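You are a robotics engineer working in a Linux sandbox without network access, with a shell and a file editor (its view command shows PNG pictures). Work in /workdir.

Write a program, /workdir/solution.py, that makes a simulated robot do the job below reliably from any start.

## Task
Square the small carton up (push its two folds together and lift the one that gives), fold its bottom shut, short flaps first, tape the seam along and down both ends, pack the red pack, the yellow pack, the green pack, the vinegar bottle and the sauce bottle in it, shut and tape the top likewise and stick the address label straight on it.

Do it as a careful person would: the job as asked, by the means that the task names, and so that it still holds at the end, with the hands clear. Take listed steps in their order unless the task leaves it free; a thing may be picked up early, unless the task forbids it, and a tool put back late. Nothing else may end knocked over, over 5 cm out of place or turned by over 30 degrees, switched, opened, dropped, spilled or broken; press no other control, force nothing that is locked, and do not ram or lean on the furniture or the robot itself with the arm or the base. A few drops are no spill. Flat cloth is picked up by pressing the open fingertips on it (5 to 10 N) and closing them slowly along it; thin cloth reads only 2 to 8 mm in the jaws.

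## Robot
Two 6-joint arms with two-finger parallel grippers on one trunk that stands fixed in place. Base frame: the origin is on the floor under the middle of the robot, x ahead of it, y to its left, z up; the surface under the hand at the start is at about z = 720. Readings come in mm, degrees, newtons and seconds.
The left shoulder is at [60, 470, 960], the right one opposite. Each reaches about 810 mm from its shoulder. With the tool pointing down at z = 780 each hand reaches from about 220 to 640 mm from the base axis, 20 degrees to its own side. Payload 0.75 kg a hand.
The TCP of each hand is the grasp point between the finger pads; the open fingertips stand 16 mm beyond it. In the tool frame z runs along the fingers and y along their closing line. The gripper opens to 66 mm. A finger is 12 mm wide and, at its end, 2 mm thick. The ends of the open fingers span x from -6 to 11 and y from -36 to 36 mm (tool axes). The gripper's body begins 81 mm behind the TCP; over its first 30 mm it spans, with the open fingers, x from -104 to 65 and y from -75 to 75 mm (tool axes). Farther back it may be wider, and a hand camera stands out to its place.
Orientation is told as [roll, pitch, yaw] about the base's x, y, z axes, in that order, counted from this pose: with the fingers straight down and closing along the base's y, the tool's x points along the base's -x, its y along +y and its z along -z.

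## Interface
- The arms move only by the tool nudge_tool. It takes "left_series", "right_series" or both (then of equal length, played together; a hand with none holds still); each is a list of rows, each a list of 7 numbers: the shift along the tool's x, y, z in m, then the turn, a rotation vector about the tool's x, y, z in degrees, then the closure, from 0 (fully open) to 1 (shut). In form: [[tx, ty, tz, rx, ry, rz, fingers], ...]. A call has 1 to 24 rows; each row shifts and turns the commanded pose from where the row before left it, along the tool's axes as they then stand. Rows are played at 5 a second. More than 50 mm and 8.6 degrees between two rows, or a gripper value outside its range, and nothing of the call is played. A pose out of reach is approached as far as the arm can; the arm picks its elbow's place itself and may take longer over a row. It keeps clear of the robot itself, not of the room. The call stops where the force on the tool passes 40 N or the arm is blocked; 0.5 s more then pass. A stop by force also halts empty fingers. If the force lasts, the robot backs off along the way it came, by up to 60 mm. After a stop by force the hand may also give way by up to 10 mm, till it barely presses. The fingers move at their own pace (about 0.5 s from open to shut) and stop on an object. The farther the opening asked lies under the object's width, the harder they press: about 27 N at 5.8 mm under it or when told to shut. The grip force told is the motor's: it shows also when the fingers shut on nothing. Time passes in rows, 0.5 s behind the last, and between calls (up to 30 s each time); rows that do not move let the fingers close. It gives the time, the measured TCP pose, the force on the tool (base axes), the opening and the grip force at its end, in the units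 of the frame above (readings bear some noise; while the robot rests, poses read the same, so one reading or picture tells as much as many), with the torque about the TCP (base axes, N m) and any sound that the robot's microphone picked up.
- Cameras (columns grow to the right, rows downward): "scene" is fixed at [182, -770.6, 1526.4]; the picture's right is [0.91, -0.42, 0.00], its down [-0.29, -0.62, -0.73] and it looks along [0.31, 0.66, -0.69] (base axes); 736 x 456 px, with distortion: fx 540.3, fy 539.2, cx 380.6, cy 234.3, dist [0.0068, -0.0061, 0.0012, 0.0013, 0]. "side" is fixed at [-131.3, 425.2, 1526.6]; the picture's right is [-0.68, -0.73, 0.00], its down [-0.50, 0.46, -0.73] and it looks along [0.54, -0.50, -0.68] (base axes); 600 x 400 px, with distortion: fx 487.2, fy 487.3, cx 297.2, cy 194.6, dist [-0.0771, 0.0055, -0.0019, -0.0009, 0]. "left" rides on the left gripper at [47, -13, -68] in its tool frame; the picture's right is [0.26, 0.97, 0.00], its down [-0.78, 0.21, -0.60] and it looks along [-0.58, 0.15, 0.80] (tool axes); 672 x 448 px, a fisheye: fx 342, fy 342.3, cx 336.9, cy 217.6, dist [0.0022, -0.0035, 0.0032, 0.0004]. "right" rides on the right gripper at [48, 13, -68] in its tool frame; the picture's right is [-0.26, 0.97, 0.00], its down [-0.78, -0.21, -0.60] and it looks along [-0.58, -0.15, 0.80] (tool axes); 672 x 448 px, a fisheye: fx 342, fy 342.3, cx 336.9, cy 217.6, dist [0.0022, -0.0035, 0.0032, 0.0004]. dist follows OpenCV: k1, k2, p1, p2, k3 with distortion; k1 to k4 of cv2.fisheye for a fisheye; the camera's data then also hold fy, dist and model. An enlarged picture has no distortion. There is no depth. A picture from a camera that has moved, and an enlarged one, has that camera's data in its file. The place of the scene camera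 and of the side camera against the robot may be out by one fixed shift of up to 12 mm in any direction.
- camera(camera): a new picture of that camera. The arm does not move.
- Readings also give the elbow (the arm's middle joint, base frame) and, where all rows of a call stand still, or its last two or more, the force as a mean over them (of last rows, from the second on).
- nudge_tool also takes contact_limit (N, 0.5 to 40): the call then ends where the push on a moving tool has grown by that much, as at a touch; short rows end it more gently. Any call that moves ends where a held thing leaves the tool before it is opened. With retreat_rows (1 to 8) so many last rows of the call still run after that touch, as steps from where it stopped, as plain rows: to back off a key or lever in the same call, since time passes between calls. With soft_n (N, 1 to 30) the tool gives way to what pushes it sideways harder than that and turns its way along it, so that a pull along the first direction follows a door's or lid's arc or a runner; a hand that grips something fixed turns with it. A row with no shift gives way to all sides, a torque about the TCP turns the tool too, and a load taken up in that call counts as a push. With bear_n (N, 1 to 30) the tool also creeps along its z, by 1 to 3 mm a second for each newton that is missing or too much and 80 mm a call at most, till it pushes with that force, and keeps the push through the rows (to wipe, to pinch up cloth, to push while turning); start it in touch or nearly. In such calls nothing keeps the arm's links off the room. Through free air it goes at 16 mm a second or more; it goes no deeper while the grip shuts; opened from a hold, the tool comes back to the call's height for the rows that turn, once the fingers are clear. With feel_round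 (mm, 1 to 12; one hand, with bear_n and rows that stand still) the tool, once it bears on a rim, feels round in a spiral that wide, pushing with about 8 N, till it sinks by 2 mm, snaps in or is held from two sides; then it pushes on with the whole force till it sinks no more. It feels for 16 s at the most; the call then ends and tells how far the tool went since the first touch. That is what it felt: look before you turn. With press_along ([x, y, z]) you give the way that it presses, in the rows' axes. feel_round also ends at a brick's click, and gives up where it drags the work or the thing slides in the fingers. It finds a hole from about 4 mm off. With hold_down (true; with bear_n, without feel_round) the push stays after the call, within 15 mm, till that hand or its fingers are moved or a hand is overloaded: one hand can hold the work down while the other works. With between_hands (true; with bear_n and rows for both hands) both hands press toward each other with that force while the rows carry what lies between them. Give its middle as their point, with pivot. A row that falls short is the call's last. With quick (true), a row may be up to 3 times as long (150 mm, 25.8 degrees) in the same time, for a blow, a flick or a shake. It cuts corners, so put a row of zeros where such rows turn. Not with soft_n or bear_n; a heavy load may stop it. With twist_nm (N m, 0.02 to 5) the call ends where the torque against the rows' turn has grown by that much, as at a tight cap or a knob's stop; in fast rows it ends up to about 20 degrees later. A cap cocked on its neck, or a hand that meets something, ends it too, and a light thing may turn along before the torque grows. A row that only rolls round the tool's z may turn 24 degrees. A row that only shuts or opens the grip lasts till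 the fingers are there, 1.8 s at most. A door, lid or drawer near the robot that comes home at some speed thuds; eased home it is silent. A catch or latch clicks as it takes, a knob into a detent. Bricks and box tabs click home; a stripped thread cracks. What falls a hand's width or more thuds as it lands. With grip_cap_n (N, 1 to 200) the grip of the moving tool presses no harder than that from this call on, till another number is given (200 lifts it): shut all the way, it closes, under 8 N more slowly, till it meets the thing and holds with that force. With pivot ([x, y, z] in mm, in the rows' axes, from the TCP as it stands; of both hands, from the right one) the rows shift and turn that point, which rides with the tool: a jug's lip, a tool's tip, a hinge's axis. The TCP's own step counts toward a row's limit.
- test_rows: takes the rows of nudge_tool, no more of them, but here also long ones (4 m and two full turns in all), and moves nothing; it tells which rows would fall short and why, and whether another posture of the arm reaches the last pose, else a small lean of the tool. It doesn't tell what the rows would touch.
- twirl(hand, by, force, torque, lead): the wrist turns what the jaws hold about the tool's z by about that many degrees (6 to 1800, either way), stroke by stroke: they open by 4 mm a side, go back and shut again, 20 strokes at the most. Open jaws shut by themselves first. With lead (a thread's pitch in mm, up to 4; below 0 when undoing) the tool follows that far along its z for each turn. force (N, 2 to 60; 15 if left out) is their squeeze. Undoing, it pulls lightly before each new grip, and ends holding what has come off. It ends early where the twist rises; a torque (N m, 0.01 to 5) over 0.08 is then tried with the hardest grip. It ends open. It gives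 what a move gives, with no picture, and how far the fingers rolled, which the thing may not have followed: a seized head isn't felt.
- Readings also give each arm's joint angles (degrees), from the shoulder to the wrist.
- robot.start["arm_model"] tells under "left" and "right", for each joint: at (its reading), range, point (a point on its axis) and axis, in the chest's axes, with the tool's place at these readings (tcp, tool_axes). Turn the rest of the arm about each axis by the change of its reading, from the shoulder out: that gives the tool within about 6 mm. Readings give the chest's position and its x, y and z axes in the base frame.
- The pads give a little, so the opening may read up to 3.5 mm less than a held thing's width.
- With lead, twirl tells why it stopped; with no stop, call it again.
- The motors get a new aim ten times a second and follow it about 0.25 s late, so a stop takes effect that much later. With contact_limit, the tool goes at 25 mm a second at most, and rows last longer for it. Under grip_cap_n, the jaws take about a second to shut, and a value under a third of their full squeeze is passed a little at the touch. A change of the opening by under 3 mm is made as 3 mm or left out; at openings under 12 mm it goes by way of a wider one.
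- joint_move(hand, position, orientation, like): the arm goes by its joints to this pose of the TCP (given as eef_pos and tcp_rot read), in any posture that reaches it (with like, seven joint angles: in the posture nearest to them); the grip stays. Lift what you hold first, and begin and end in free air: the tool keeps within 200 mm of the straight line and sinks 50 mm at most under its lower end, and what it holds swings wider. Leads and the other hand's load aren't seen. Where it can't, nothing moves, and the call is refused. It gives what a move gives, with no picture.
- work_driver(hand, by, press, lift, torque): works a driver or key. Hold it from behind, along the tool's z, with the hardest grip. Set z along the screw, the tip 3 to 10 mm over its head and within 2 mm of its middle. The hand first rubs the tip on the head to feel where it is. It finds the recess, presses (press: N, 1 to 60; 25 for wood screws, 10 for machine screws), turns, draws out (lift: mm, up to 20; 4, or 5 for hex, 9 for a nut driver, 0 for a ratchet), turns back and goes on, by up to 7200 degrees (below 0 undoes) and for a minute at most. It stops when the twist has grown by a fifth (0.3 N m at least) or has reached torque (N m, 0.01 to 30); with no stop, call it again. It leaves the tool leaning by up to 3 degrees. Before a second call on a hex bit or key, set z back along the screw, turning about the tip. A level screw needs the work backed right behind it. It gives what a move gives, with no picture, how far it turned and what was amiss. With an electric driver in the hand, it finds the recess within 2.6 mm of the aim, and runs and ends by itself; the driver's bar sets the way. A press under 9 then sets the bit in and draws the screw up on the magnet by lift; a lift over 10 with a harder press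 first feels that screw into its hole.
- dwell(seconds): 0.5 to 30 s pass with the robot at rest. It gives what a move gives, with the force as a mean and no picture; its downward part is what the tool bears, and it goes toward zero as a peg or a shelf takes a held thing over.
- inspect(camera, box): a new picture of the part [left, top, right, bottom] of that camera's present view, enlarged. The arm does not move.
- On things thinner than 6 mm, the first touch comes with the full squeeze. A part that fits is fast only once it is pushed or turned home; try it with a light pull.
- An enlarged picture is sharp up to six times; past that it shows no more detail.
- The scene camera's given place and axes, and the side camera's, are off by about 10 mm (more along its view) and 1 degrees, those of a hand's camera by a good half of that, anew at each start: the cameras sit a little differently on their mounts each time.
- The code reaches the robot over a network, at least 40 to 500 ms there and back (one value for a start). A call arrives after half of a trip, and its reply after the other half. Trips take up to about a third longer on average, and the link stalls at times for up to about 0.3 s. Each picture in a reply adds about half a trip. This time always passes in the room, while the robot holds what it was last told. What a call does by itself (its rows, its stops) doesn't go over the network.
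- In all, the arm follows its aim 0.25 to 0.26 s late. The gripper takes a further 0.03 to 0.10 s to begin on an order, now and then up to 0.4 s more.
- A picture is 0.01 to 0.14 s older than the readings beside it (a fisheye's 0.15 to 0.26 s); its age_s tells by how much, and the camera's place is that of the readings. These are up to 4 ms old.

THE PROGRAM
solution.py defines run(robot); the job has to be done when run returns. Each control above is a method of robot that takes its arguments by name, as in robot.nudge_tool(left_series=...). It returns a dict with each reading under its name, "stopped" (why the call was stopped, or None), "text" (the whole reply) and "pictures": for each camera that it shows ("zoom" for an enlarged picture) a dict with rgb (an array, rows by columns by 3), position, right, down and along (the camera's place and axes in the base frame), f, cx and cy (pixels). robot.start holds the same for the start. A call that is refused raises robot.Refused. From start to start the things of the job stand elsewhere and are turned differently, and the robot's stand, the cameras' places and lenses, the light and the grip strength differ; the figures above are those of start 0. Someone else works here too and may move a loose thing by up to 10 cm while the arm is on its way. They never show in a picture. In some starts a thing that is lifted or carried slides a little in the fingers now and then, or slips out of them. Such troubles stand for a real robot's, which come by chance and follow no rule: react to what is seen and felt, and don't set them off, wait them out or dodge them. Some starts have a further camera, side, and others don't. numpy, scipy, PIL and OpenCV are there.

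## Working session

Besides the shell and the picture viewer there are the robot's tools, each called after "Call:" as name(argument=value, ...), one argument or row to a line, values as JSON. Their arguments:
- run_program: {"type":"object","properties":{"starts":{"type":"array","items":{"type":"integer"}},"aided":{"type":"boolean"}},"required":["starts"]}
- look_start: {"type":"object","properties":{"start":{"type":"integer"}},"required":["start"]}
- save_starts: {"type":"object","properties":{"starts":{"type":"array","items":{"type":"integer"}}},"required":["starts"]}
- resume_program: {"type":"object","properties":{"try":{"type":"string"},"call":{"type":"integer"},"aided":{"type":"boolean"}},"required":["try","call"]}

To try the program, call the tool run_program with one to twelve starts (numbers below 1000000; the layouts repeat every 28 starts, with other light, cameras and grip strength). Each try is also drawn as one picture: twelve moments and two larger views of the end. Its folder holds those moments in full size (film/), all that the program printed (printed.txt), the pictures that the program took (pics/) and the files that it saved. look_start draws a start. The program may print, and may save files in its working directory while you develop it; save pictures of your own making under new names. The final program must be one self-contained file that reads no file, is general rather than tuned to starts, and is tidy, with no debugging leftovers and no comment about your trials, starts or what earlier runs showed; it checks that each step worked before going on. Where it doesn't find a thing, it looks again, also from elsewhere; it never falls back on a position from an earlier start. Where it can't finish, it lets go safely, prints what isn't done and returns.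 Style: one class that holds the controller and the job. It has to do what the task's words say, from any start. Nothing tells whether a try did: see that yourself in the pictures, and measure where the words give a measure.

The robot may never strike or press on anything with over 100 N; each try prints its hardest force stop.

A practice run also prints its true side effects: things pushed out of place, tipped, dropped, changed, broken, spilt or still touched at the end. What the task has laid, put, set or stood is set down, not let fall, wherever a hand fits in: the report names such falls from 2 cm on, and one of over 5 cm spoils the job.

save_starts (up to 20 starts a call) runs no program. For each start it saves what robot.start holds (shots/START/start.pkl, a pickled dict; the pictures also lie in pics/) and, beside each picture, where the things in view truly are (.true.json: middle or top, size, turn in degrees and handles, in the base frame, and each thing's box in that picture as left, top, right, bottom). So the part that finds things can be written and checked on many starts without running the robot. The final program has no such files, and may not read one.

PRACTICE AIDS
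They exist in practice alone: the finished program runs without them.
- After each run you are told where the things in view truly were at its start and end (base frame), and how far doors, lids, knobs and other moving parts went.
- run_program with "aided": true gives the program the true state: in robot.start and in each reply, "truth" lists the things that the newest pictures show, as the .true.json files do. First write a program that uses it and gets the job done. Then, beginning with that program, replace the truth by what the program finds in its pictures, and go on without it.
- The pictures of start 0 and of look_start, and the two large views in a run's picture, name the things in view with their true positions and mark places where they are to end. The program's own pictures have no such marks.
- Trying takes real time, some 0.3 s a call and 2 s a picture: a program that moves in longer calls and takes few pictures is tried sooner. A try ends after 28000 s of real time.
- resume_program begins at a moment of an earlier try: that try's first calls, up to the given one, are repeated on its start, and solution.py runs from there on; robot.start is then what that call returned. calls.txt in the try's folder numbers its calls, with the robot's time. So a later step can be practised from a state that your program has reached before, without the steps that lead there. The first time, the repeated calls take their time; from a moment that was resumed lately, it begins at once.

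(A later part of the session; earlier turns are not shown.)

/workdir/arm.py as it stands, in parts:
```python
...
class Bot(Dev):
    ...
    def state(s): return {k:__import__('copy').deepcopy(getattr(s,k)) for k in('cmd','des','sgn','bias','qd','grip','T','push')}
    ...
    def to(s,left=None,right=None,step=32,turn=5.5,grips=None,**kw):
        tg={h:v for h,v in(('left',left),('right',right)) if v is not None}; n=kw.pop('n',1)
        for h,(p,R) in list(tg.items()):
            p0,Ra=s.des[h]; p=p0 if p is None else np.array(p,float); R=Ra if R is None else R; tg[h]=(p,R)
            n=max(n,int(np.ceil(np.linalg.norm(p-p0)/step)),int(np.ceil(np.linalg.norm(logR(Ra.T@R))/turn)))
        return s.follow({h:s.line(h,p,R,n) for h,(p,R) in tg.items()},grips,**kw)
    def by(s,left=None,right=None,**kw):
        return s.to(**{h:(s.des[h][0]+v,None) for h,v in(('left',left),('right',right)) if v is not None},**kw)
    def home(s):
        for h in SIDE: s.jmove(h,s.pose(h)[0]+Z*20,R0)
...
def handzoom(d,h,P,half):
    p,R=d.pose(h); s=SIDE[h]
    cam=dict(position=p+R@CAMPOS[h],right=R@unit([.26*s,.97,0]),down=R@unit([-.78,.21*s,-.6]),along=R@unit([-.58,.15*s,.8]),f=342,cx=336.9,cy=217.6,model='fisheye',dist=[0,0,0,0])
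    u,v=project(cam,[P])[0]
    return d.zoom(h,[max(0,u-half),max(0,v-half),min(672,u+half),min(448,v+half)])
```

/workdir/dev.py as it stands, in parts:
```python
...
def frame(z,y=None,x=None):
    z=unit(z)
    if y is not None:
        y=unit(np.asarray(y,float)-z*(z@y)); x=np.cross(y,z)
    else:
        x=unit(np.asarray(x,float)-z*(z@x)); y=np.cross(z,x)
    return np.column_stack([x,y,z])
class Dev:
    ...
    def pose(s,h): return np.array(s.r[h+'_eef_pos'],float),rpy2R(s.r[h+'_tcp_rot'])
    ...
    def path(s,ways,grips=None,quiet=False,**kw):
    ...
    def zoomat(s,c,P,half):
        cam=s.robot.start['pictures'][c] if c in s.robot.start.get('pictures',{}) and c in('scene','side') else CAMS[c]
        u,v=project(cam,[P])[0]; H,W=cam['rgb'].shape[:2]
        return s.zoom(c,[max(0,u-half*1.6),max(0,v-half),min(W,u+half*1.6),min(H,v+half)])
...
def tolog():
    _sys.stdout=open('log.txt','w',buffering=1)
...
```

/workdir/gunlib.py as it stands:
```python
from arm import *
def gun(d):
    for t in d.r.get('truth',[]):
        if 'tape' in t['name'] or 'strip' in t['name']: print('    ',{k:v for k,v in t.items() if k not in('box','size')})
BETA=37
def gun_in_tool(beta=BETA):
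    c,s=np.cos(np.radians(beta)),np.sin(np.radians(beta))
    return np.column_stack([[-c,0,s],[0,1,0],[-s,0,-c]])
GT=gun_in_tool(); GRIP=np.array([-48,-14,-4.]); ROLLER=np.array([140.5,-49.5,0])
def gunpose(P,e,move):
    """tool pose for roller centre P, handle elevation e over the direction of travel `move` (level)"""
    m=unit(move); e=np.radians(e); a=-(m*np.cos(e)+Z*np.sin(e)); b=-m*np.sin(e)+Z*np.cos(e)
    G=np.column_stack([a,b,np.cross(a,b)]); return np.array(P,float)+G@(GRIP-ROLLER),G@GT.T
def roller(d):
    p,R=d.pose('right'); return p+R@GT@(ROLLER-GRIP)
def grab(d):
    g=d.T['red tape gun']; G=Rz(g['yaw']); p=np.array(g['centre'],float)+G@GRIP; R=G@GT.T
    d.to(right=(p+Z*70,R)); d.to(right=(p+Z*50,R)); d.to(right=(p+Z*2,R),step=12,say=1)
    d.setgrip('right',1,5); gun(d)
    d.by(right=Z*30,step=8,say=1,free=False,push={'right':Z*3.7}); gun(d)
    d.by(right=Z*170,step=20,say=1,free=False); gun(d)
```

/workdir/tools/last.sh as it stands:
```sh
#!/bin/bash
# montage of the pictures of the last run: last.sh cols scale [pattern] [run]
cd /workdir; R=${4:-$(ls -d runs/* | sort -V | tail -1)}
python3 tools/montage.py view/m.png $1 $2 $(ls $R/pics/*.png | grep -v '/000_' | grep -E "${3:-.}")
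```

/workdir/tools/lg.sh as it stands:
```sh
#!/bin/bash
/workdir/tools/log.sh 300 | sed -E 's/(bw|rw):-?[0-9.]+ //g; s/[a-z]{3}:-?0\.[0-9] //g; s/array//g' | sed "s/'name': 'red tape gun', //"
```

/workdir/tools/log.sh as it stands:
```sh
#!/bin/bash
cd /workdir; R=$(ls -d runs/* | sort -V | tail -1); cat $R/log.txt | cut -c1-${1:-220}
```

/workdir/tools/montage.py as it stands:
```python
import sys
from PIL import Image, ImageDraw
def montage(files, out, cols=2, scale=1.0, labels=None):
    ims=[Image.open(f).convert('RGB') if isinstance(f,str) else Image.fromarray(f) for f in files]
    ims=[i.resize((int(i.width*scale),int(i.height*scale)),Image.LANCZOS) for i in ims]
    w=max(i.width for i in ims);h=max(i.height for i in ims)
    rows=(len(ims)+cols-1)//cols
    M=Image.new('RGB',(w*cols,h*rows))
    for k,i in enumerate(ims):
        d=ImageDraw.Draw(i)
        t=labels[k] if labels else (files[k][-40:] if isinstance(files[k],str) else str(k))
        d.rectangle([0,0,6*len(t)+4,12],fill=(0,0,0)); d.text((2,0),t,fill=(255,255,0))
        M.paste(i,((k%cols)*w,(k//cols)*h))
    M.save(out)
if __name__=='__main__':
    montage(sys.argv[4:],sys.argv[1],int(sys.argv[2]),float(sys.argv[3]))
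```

View /workdir/view/m.png

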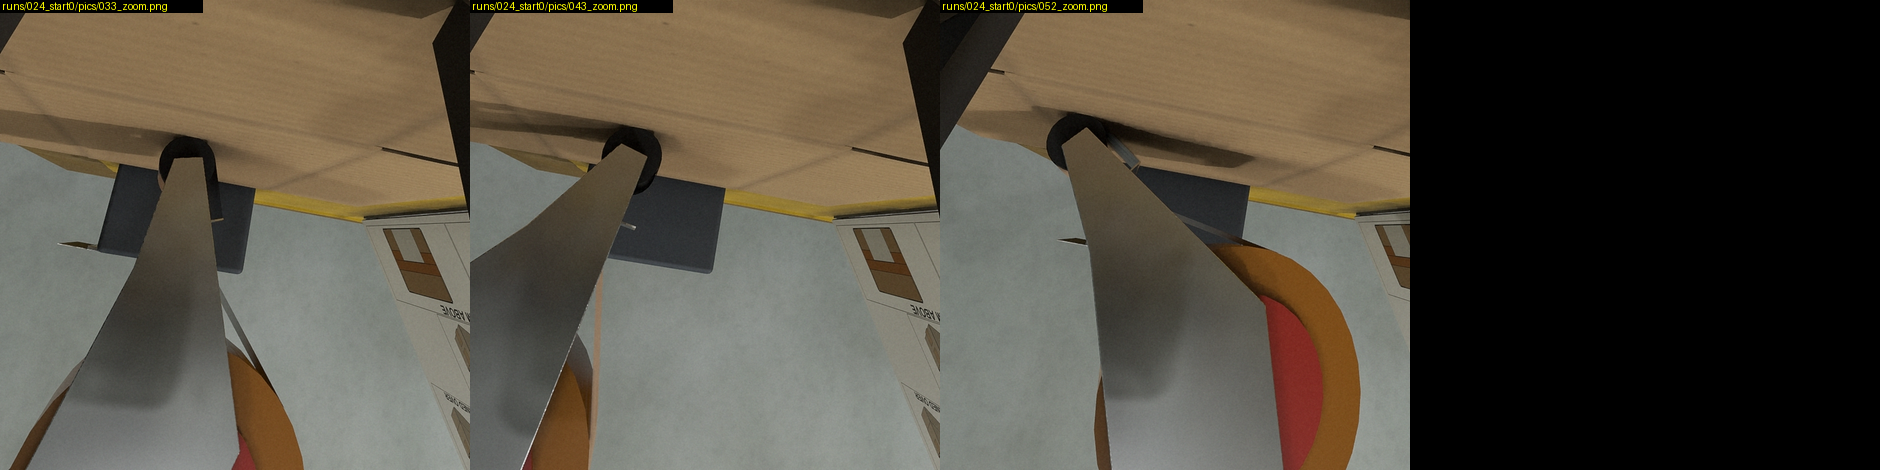

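```bash
cd /workdir; cat > solution.py <<'EOF'
import sys,os; sys.path.insert(0,'/workdir')
from gunlib import *
def run(robot):
    tolog(); d=Bot(robot,pickle.load(open('/workdir/st.pkl','rb')))
    m=np.array([-1,0,0.])
    d.by(left=Z*40,free=False,push={'left':Z*0}); RL=frame([0,-.8,-1],x=[0,1,0]); d.to(left=([420,100,880],RL))
    for P,e,F,sg in (([440,-42,747.],70,8,1),([400,-42,747.],80,8,-1),([480,-42,747.],70,8,-1),([380,-226,750.],60,6,1)):
        P=np.array(P); print('==',P,e,F,sg)
        d.to(right=gunpose(P+Z*25,e,m),step=20,turn=4,free=False,push={'right':Z*3.7}); d.to(right=gunpose(P+Z*15,e,m))
        d.to(right=gunpose(P,e,m),say=1,step=5,free=False,push={'right':Z*(3.7-F)}); print(roller(d)); d.r=robot.dwell(seconds=1.5)
        d.to(right=gunpose(P+m*50*sg,e,m),say=1,step=5,free=False); print(roller(d)); gun(d); ang(d); handzoom(d,'left',P+m*20*sg,130)
        d.to(right=gunpose(P+m*50*sg+Z*25,e,m),say=1,step=8,free=False,push={'right':Z*3.7}); d.zoomat('side',P,60)
EOF
```

```text
(no output)
```

Call:
resume_program(
  try="023_start0",
  call=19,
  aided=true,
)

```text
start 0: the program crashed; ended at 59 s after 9 calls; force stops 0; side effects: post gun is still touched; picture: runs/025_start0/film.png
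truly, at the start (base frame, mm): small carton middle [460.0, -76.0, 722.0], turned -87.0 degrees; red pack middle [355.0, 174.0, 782.0], turned -14.0 degrees; small carton inside top [398.0, -80.0, 798.0], turned -87.0 degrees; yellow pack middle [370.0, 247.0, 782.0], turned -11.0 degrees; green pack middle [384.0, 321.0, 782.0], turned -8.0 degrees; vinegar bottle middle [454.0, 185.0, 772.0], turned -11.0 degrees; sauce bottle middle [472.0, 274.0, 772.0], turned -11.0 degrees; address label middle [460.0, -409.0, 795.0], turned -84.0 degrees; small carton left bottom flap middle [356.0, -47.0, 728.0], turned to 0.0 degrees (shut 90.0, open 0.0); small carton front bottom flap middle [354.0, -82.0, 722.0], turned to 0.0 degrees (shut 90.0, open 0.0); small carton back bottom flap middle [363.0, -232.0, 731.0], turned to 0.0 degrees (shut 90.0, open 0.0); small carton left wall middle [458.0, -41.0, 728.0], turned to 2.0 degrees (shut 90.0, open 0.0); small carton right bottom flap middle [369.0, -267.0, 724.0], turned to -0.0 degrees (shut 90.0, open 0.0); sampler tray middle [409.0, 240.0, 727.0], turned -11.0 degrees; small carton back wall middle [469.0, -226.0, 731.0], turned to 178.0 degrees (shut 90.0, open 0.0); small carton left top flap middle [560.0, -35.0, 728.0], turned to 0.0 degrees (shut 90.0, open 0.0)
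truly, at the end (base frame, mm): small carton middle [460.0, -77.0, 722.0], turned -87.0 degrees; red pack middle [355.0, 174.0, 782.0], turned -14.0 degrees; small carton inside top [398.0, -80.0, 798.0], turned -87.0 degrees; yellow pack middle [370.0, 247.0, 782.0], turned -11.0 degrees; green pack middle [384.0, 321.0, 782.0], turned -8.0 degrees; vinegar bottle middle [454.0, 185.0, 772.0], turned -11.0 degrees; sauce bottle middle [472.0, 274.0, 772.0], turned -11.0 degrees; address label middle [460.0, -409.0, 795.0], turned -84.0 degrees; red tape gun middle [385.0, -37.0, 914.0], turned 1.0 degrees; sampler tray middle [409.0, 240.0, 727.0], turned -11.0 degrees; small carton left wall middle [458.0, -42.0, 728.0], turned to 2.0 degrees (shut 90.0, open 0.0); small carton left bottom flap middle [356.0, -47.0, 728.0], turned to 0.0 degrees (shut 90.0, open 0.0); small carton front bottom flap middle [354.0, -83.0, 722.0], turned to 0.0 degrees (shut 90.0, open 0.0); small carton left top flap middle [561.0, -36.0, 728.0], turned to 0.0 degrees (shut 90.0, open 0.0); small carton front top flap middle [567.0, -70.0, 722.0], turned to 0.0 degrees (shut 90.0, open 0.0); small carton back bottom flap middle [363.0, -232.0, 731.0], turned to 0.0 degrees (shut 90.0, open 0.0)
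truly, parts that move: small carton left bottom flap turns from 90 (shut) to 0 (open) degrees: 0 at the start, 0 to 0 on the way, 0 at the end; small carton front bottom flap turns from 90 (shut) to 0 (open) degrees: 0 at the start, 0 to 0 on the way, 0 at the end; small carton back bottom flap turns from 90 (shut) to 0 (open) degrees: 0 at the start, 0 to 0 on the way, 0 at the end; small carton left wall turns from 90 (shut) to 0 (open) degrees: 2 at the start, 2 to 2 on the way, 2 at the end; small carton right bottom flap turns from 90 (shut) to 0 (open) degrees: -0 at the start, -0 to -0 on the way, -0 at the end; small carton back wall turns from 90 (shut) to 0 (open) degrees: 178 at the start, 178 to 178 on the way, 178 at the end; small carton left top flap turns from 90 (shut) to 0 (open) degrees: 0 at the start, 0 to 0 on the way, 0 at the end; small carton front top flap turns from 90 (shut) to 0 (open) degrees: 0 at the start, 0 to 0 on the way, 0 at the end
Traceback (most recent call last):
  File "solution.py", line 12, in run
    d.to(right=gunpose(P+m*50*sg+Z*25,e,m),say=1,step=8,free=False,push={'right':Z*3.7}); d.zoomat('side',P,60)
                                                                                          ~~~~~~~~^^^^^^^^^^^^^
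  File "/workdir/dev.py", line 73, in zoomat
    cam=s.robot.start['pictures'][c] if c in s.robot.start.get('pictures',{}) and c in('scene','side') else CAMS[c]
                                                                                                            ~~~~^^^
KeyError: 'side'
```

```bash
cd /workdir; tools/lg.sh; tools/last.sh 4 0.7 'zoom'
```

```text
== [440. -42. 747.] 70 8 1
t50 r p[409.2 -38.7 936.2] e[ 0.3 -0.7 -0.1] er[-0.2 -0.8  0.4] F[-0.5 -0.7  7.2] w21.6 g27 q[ 41  21 103  80  28  55]
[443.1 -43.1 747.4]
t56 r p[358.3 -38.6 935.2] e[-0.6 -0.6 -1.1] er[-0.6 -1.6  1. ] F[3.9 2.8 1.4] w21.6 g27 q[ 47  16 112  89  23  47]
[394.9 -43.9 746.9]
     {'centre': [388.0, -39.0, 892.0], 'yaw': 0.0, 'tilt': 89, 'foot_top_z': [726.0, 1058.0], 'handles': [[338.0, -40.0, 972.0]]}
     lw:2.0 [([460.0, -77.0, 722.0], -87.0, 0)]
t58 r p[356.1 -35.8 958.6] e[-2.8  2.2 -2.7] er[-0.1  0.9  0.1] F[ 0.9  0.7 -6.3] w21.6 g27 q[ 47  13 110  79  24  61]
```

View /workdir/view/m.png

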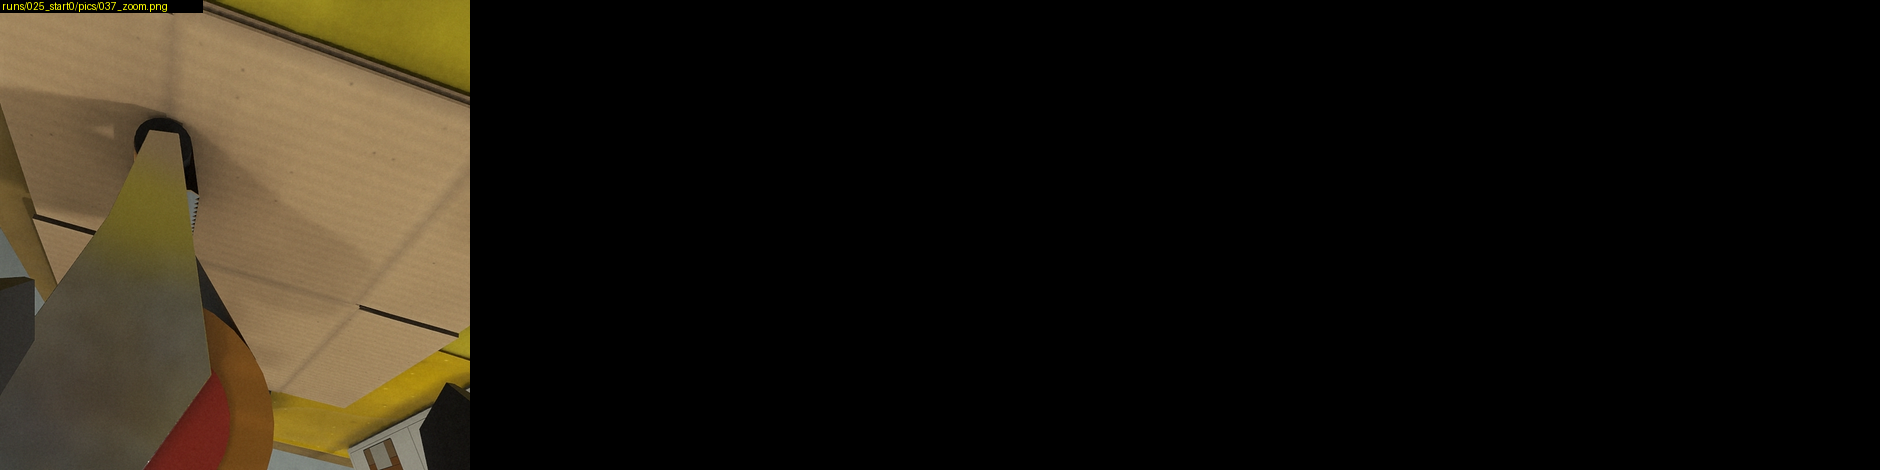

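```bash
cd /workdir
cat > solution.py <<'EOF'
import sys,os; sys.path.insert(0,'/workdir')
from arm import *
def run(robot):
    tolog(); d=Bot(robot); d.home(); hl=1.5; hr=9
    c=d.T['small carton']; C=np.array(c['centre'],float); a=np.radians(c['yaw']); u=np.array([np.cos(a),np.sin(a),0]); w=np.cross(Z,u)
    L=C-110*u+w*45; Rr=C+260*u; L[2]=Rr[2]=720
    tl=np.array([2,-2,16.]); tr=np.array([2,-33,16.])
    def P(l,r,ll=30,lr=10):
        RL=frame(rv(w*-ll)@-Z,y=-u); RR=frame(rv(w*lr)@-Z,y=-u)
        return dict(left=(l-RL@tl,RL),right=(r-RR@tr,RR))
    def tips():
        a,A=d.pose('left'); b,B=d.pose('right'); return a+A@tl,b+B@tr
    d.to(**P(L-u*14+Z*70,Rr+u*14+Z*70),n=4,grips={'left':1}); d.to(**P(L-u*14+Z*25,Rr+u*14+Z*25));d.to(**P(L-u*14+Z*15,Rr+u*14+Z*15));d.to(**P(L-u*14+Z*10,Rr+u*14+Z*10))
    d.to(**P(L-u*14+Z*-3,Rr+u*14+Z*-3),free=False,step=4)
    zl,zr=[t[2]-720 for t in tips()]; print('table',zl,zr)
    L=L+Z*(zl+hl); Rr=Rr+Z*(zr+hr)
    d.to(**P(L-u*14+Z*8,Rr+u*14+Z*8))
    d.to(**P(L-u*10,Rr+u*10),step=5)
    d.to(**P(L,Rr),n=4,free=False,push={'left':u*2,'right':-u*2}); t=tips(); print(t)
    d.to(**P(L,Rr),n=3,free=False,push={'left':u*10,'right':-u*10})
    d.to(**P(L,Rr+Z*18),n=4,free=False)
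    d.to(**P(L,Rr+Z*18),n=4,free=False,push={'left':u*25,'right':-u*25}); ang(d)
    def at(th):
        t=np.radians(th); return L+u*(150*(1-np.cos(t))),Rr+Z*(150*np.sin(t)-5.2)
    for th,F,ll,lr in ((11,20,30,13),(16,16,30,15),(25,12,30,15),(40,7,30,15),(55,4,30,15),(70,3,35,12),(80,2,42,10),(88,2,47,10)):
        d.to(**P(*at(th),ll=ll,lr=lr),n=5,free=False,push={'left':u*F,'right':-u*F},say=1); print(th,tips()); ang(d)
    l,r=at(88)
    d.to(right=P(l,r-Z*6,lr=8)['right'],n=4,free=False,push={'right':-u*2-Z*7},say=1); ang(d)
    d.to(left=P(l-u*25+Z*15,r,ll=47)['left'],free=False,push={'left':u*0}); ang(d)
    d.to(left=([400,230,1000],R0),free=False); ang(d)
    pickle.dump((d.state(),r-Z*6,u,w),open('/workdir/st.pkl','wb'))
    d.cam('scene')
    for th in range(100,131,10):
        t=np.radians(th); d.to(right=P(l,r-Z*6+u*150*np.cos(t)+Z*150*(np.sin(t)-1),lr=8)['right'],n=3,free=False,push={'right':-u*1-Z*3},say=1); print(th); ang(d)
    d.cam('scene')
    for th in (120,110,100,90):
        t=np.radians(th); d.to(right=P(l,r+u*(150*np.cos(t)+5)+Z*(150*(np.sin(t)-1)+4),lr=8)['right'],n=3,free=False,push={'right':u*0}); print(th); ang(d)
    d.by(right=u*25+Z*5);ang(d); d.by(right=Z*60); ang(d); d.r=robot.dwell(seconds=10); ang(d); d.cam('scene')
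EOF
```

```text
(no output)
```

Call:
run_program(
  starts=[13],
  aided=true,
)

```text
start 13: the program ran to its end; ended at 56 s after 38 calls; force stops 0; side effects: none; picture: runs/026_start13/film.png
truly, at the start (base frame, mm): small carton middle [396.0, 50.0, 722.0], turned -91.0 degrees; red pack middle [400.0, 326.0, 782.0], turned 91.0 degrees; small carton inside top [334.0, 52.0, 798.0], turned -91.0 degrees; yellow pack middle [325.0, 320.0, 782.0], turned 94.0 degrees; green pack middle [250.0, 314.0, 782.0], turned 97.0 degrees; vinegar bottle middle [363.0, 418.0, 772.0], turned 94.0 degrees; sauce bottle middle [273.0, 411.0, 772.0], turned 94.0 degrees; address label middle [442.0, -327.0, 795.0], turned -86.0 degrees; small carton front bottom flap middle [289.0, 53.0, 722.0], turned to 0.0 degrees (shut 90.0, open 0.0); small carton left bottom flap middle [294.0, 88.0, 728.0], turned to 0.0 degrees (shut 90.0, open 0.0); small carton back bottom flap middle [286.0, -97.0, 731.0], turned to 0.0 degrees (shut 90.0, open 0.0); small carton left wall middle [396.0, 85.0, 728.0], turned to 2.0 degrees (shut 90.0, open 0.0); small carton back wall middle [392.0, -100.0, 731.0], turned to 178.0 degrees (shut 90.0, open 0.0); small carton right bottom flap middle [289.0, -132.0, 724.0], turned to -0.0 degrees (shut 90.0, open 0.0); sampler tray middle [322.0, 360.0, 727.0], turned 94.0 degrees; small carton right wall middle [391.0, -135.0, 724.0], turned to 2.0 degrees (shut 90.0, open 0.0)
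truly, at the end (base frame, mm): small carton middle [394.0, -101.0, 722.0], turned -90.0 degrees; red pack middle [400.0, 326.0, 782.0], turned 91.0 degrees; small carton inside top [332.0, -101.0, 798.0], turned -90.0 degrees; yellow pack middle [325.0, 320.0, 782.0], turned 94.0 degrees; green pack middle [250.0, 314.0, 782.0], turned 97.0 degrees; vinegar bottle middle [363.0, 418.0, 772.0], turned 94.0 degrees; sauce bottle middle [273.0, 411.0, 772.0], turned 94.0 degrees; address label middle [442.0, -327.0, 795.0], turned -86.0 degrees; small carton back wall middle [394.0, -140.0, 870.0], turned to 104.9 degrees (shut 90.0, open 0.0); small carton back bottom flap middle [287.0, -140.0, 870.0], turned to 0.0 degrees (shut 90.0, open 0.0); small carton back top flap middle [500.0, -139.0, 870.0], turned to 0.0 degrees (shut 90.0, open 0.0); small carton right wall middle [394.0, -232.0, 796.0], turned to 75.1 degrees (shut 90.0, open 0.0); small carton right bottom flap middle [291.0, -232.0, 796.0], turned to -0.0 degrees (shut 90.0, open 0.0); small carton right top flap middle [496.0, -232.0, 796.0], turned to -0.0 degrees (shut 90.0, open 0.0); label feeder middle [468.0, -325.0, 757.0], turned -86.0 degrees; small carton left wall middle [393.0, -9.0, 797.0], turned to 75.1 degrees (shut 90.0, open 0.0)
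truly, parts that move: small carton front bottom flap turns from 90 (shut) to 0 (open) degrees: 0 at the start, 0 to 1 on the way, 1 at the end; small carton left bottom flap turns from 90 (shut) to 0 (open) degrees: 0 at the start, 0 to 0 on the way, 0 at the end; small carton back bottom flap turns from 90 (shut) to 0 (open) degrees: 0 at the start, 0 to 0 on the way, 0 at the end; small carton left wall turns from 90 (shut) to 0 (open) degrees: 2 at the start, 2 to 132.8 on the way, 75.1 at the end; small carton back wall turns from 90 (shut) to 0 (open) degrees: 178 at the start, 47.2 to 178 on the way, 104.9 at the end; small carton right bottom flap turns from 90 (shut) to 0 (open) degrees: -0 at the start, -0 to -0 on the way, -0 at the end; small carton right wall turns from 90 (shut) to 0 (open) degrees: 2 at the start, 2 to 132.8 on the way, 75.1 at the end; small carton left top flap turns from 90 (shut) to 0 (open) degrees: 0 at the start, 0 to 0 on the way, 0 at the end
```

```bash
cd /workdir; tools/lg.sh; tools/last.sh 3 0.8
```

```text
table 1.3641089574568923 2.1407373084017536
(([443.5, 160.4, 724.2]), ([ 391.2, -210.3,  731.2]))
     lw:8.4 [([397.0, 50.0, 722.0], -92.0, 0)]
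t18 l p[448.9 168.3 737.2] e[3.9 2.2 1.5] er[-0.2 -0.1  0.6] F[-0.3 20.7  2.6] w0.0 g24 q[ 27  43  98  50  36 -14]
t18 r p[ 385.9 -178.2  773.5] e[-8.1  3.2 -4.1] er[-0.4  0.8 -0.6] F[  1.4 -14.3  -1.3] w66.0 g0 q[ 37  31 106  17  37  26]
11 (([446.9, 158.5, 724.4]), ([ 382.8, -206.8,  750.7]))
     lw:9.3 [([396.0, 50.0, 722.0], -94.0, 0)]
t19 l p[450.2 167.6 737.4] e[5.2 4.5 1.7] er[-0.2 -0.1  1. ] F[ 0.3 14.9 -0.1] w0.0 g24 q[ 27  43  98  50  36 -13]
t19 r p[ 387.6 -178.2  787.9] e[-6.3  4.1 -3.4] er[ 0.   0.7 -0.2] F[  2.1 -10.3  -2.1] w66.0 g0 q[ 36  29 107  20  38  22]
16 (([448.2, 157.8, 724.6]), ([ 384.7, -205.9,  763.9]))
     lw:13.5 [([398.0, 49.0, 723.0], -94.0, 0)]
t21 l p[451.2 162.8 737. ] e[6.4 8.  1.3] er[-0.1  0.2  1.5] F[-3.2 15.4  4.3] w0.0 g24 q[ 28  43  97  49  36 -11]
t21 r p[ 391.4 -180.2  811.2] e[-2.5  2.1 -2.1] er[ 0.1  0.3 -0. ] F[ -2.5 -11.5  -3.2] w66.0 g0 q[ 36  26 106  19  41  23]
25 (([449.2, 153. , 724.2]), ([ 388.8, -207.9,  787.2]))
     lw:13.5 [([399.0, 44.0, 729.0], -93.0, 4)]
t22 l p[456.4 149.9 736.9] e[11.9 16.1  1.2] er[ 0.1 -0.3  1.7] F[-3.6 15.5  4.1] w0.0 g24 q[29 44 94 48 35 -8]
t22 r p[ 394.7 -185.1  845. ] e[ 0.8 -2.8 -1.4] er[-0.1  0.3 -0.4] F[-2.  -8.7 -1.5] w66.0 g0 q[ 35  22 105  17  46  25]
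40 (([454.6, 140.2, 724. ]), ([ 391.9, -212.8,  821.1]))
     lw:13.3 [([404.0, 32.0, 740.0], -93.0, 10)]
t24 l p[465.3 132.7 737.2] e[21.3 27.8  1.5] er[ 0.3 -0.6  2.6] F[-5.9 17.5  8. ] w0.0 g24 q[31 46 90 45 36 -3]
t24 r p[ 399.9 -192.7  871.6] e[  6.  -10.4  -1.2] er[-0.5  0.2 -1.2] F[ -1.5 -10.1   0.6] w66.0 g0 q[ 34  19 103  15  50  27]
55 (([463.7, 123. , 724.3]), ([ 396.7, -220.5,  847.9]))
     lw:13.0 [([412.0, 18.0, 748.0], -94.0, 14)]
t26 l p[459.7  90.6 734.7] e[16.3 19.3 -0.1] er[ 0.1 -0.5  2.1] F[-2.4  6.8  0.8] w0.0 g24 q[34 49 86 54 35 -8]
t26 r p[ 397.8 -188.3  890. ] e[ 3.8 -7.3  0.6] er[-0.4  0.  -0.8] F[ 0.3 -3.8 -0.8] w66.0 g0 q[ 36  18 100  11  55  32]
70 (([458. ,  79.8, 722.7]), ([ 394.9, -217.3,  867.7]))
     lw:55.0 [([406.0, -31.0, 729.0], -94.0, 4)]
t27 l p[442.5  50.1 733.3] e[-0.5  2.7 -0.1] er[0.2 0.3 0.3] F[-2.7  4.8  0.2] w0.0 g24 q[ 37  52  84  67  36 -17]
t27 r p[ 396.2 -180.6  899.7] e[ 2.2 -0.3  4.6] er[ 0.4 -0.5 -0.2] F[-3.6 -5.6  0.8] w66.0 g0 q[37 18 98  9 58 34]
80 (([440.3,  38. , 722.7]), ([ 393.8, -210.1,  878. ]))
     lw:79.8 [([394.0, -77.0, 725.0], -90.0, 1)]
t29 l p[442.9  30.4 732.5] e[0.3 2.9 0.2] er[ 0.1  0.2 -0. ] F[-3.2  6.   0.7] w0.0 g25 q[ 37  54  82  75  38 -24]
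t29 r p[ 395.  -178.8  901.2] e[1.  1.5 3.9] er[ 0.4 -0.4  0. ] F[ 0.2 -1.6 -1.3] w66.0 g0 q[37 18 98  9 58 34]
88 (([440.6,  17.4, 723. ]), ([ 392.6, -208.3,  879.5]))
     lw:88.7 [([394.0, -97.0, 725.0], -91.0, 1)]
t30 r p[ 397.  -179.4  895.6] e[3.  0.1 5.3] er[ 0.3 -0.9  0.2] F[-2.4 -4.2 14.7] w66.0 g0 q[38 19 97  7 58 36]
     lw:90.1 [([394.0, -98.0, 723.0], -91.0, 1)]
     lw:89.4 [([394.0, -98.0, 722.0], -90.0, 0)]
     lw:89.6 [([394.0, -98.0, 722.0], -90.0, 0)]
t35 r p[ 397.1 -153.2  894. ] e[2.7 0.3 6. ] er[ 0.2 -0.8  0.4] F[-1.  -1.9  9.2] w66.0 g0 q[41 22 92  7 60 38]
100
     lw:99.3 [([394.0, -98.0, 722.0], -90.0, 0)]
t36 r p[ 397.3 -126.1  887.8] e[2.4 2.2 6.6] er[ 0.5 -1.1  0.3] F[-1.2 -0.5  6.4] w65.7 g0 q[43 26 88  6 60 41]
110
     lw:110.1 [([394.0, -98.0, 722.0], -90.0, 0)]
t38 r p[ 397.3 -100.3  876.1] e[2.  4.3 5.9] er[ 0.6 -1.1  0.3] F[-0.8 -0.5  6.3] w65.7 g0 q[46 30 84  6 60 44]
120
     lw:121.0 [([394.0, -98.0, 722.0], -90.0, 0)]
t39 r p[390.9 -76.2 859. ] e[-4.8  6.9  3.8] er[ 0.4 -0.7  1. ] F[-2.8 -0.4  4.9] w65.7 g0 q[48 34 80  6 60 45]
130
     fbf:1.0 lw:132.7 [([394.0, -98.0, 722.0], -90.0, 0)]
120
     lw:117.3 [([393.0, -102.0, 722.0], -90.0, 0)]
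110
     lw:107.9 [([393.0, -102.0, 722.0], -90.0, 0)]
100
     lw:97.7 [([394.0, -101.0, 722.0], -90.0, 0)]
90
     lw:88.0 [([394.0, -101.0, 722.0], -90.0, 0)]
     lw:76.8 [([394.0, -101.0, 722.0], -90.0, 0)]
     lw:75.1 [([394.0, -101.0, 722.0], -90.0, 0)]
     lw:75.1 [([394.0, -101.0, 722.0], -90.0, 0)]
```

```bash
cd /workdir; ls -la; ls runs | tail -20; wc -l *.py tools/*
```

```text
total 76
drwxr-xr-x  9 agent agent 4096 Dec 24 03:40 .
drwxr-xr-x 22 root  root  4096 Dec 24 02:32 ..
drwxr-xr-x  2 agent agent 4096 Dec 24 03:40 __pycache__
-rw-r--r--  1 agent agent 4732 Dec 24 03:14 arm.py
-rw-r--r--  1 agent agent 5891 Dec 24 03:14 dev.py
-rw-r--r--  1 agent agent 1153 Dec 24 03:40 gunlib.py
-rw-r--r--  1 agent agent 1691 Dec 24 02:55 kin.py
drwxr-xr-x  2 agent agent 4096 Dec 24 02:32 pics
drwxr-xr-x 28 agent agent 4096 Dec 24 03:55 runs
drwxr-xr-x 30 agent agent 4096 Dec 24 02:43 shots
-rw-r--r--  1 agent agent 2467 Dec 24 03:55 solution.py
-rw-r--r--  1 agent agent 5559 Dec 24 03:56 st.pkl
drwxr-xr-x  3 agent agent 4096 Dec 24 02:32 start0
drwxr-xr-x  2 agent agent 4096 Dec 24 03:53 tools
drwxr-xr-x  2 agent agent 4096 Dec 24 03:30 view
009_start13
010_start13
010_start2
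011_start11
012_start13
012_start2
013_start13
014_start13
015_start9
016_start13
017_start13
018_start13
019_start13
020_start13
021_start13
022_start0
023_start0
024_start0
025_start0
026_start13
   73 arm.py
  111 dev.py
   21 gunlib.py
   31 kin.py
   38 solution.py
    4 tools/last.sh
   11 tools/layout.py
    2 tools/lg.sh
    2 tools/log.sh
   16 tools/montage.py
   17 tools/ortho.py
   14 tools/plot.py
  340 total
```

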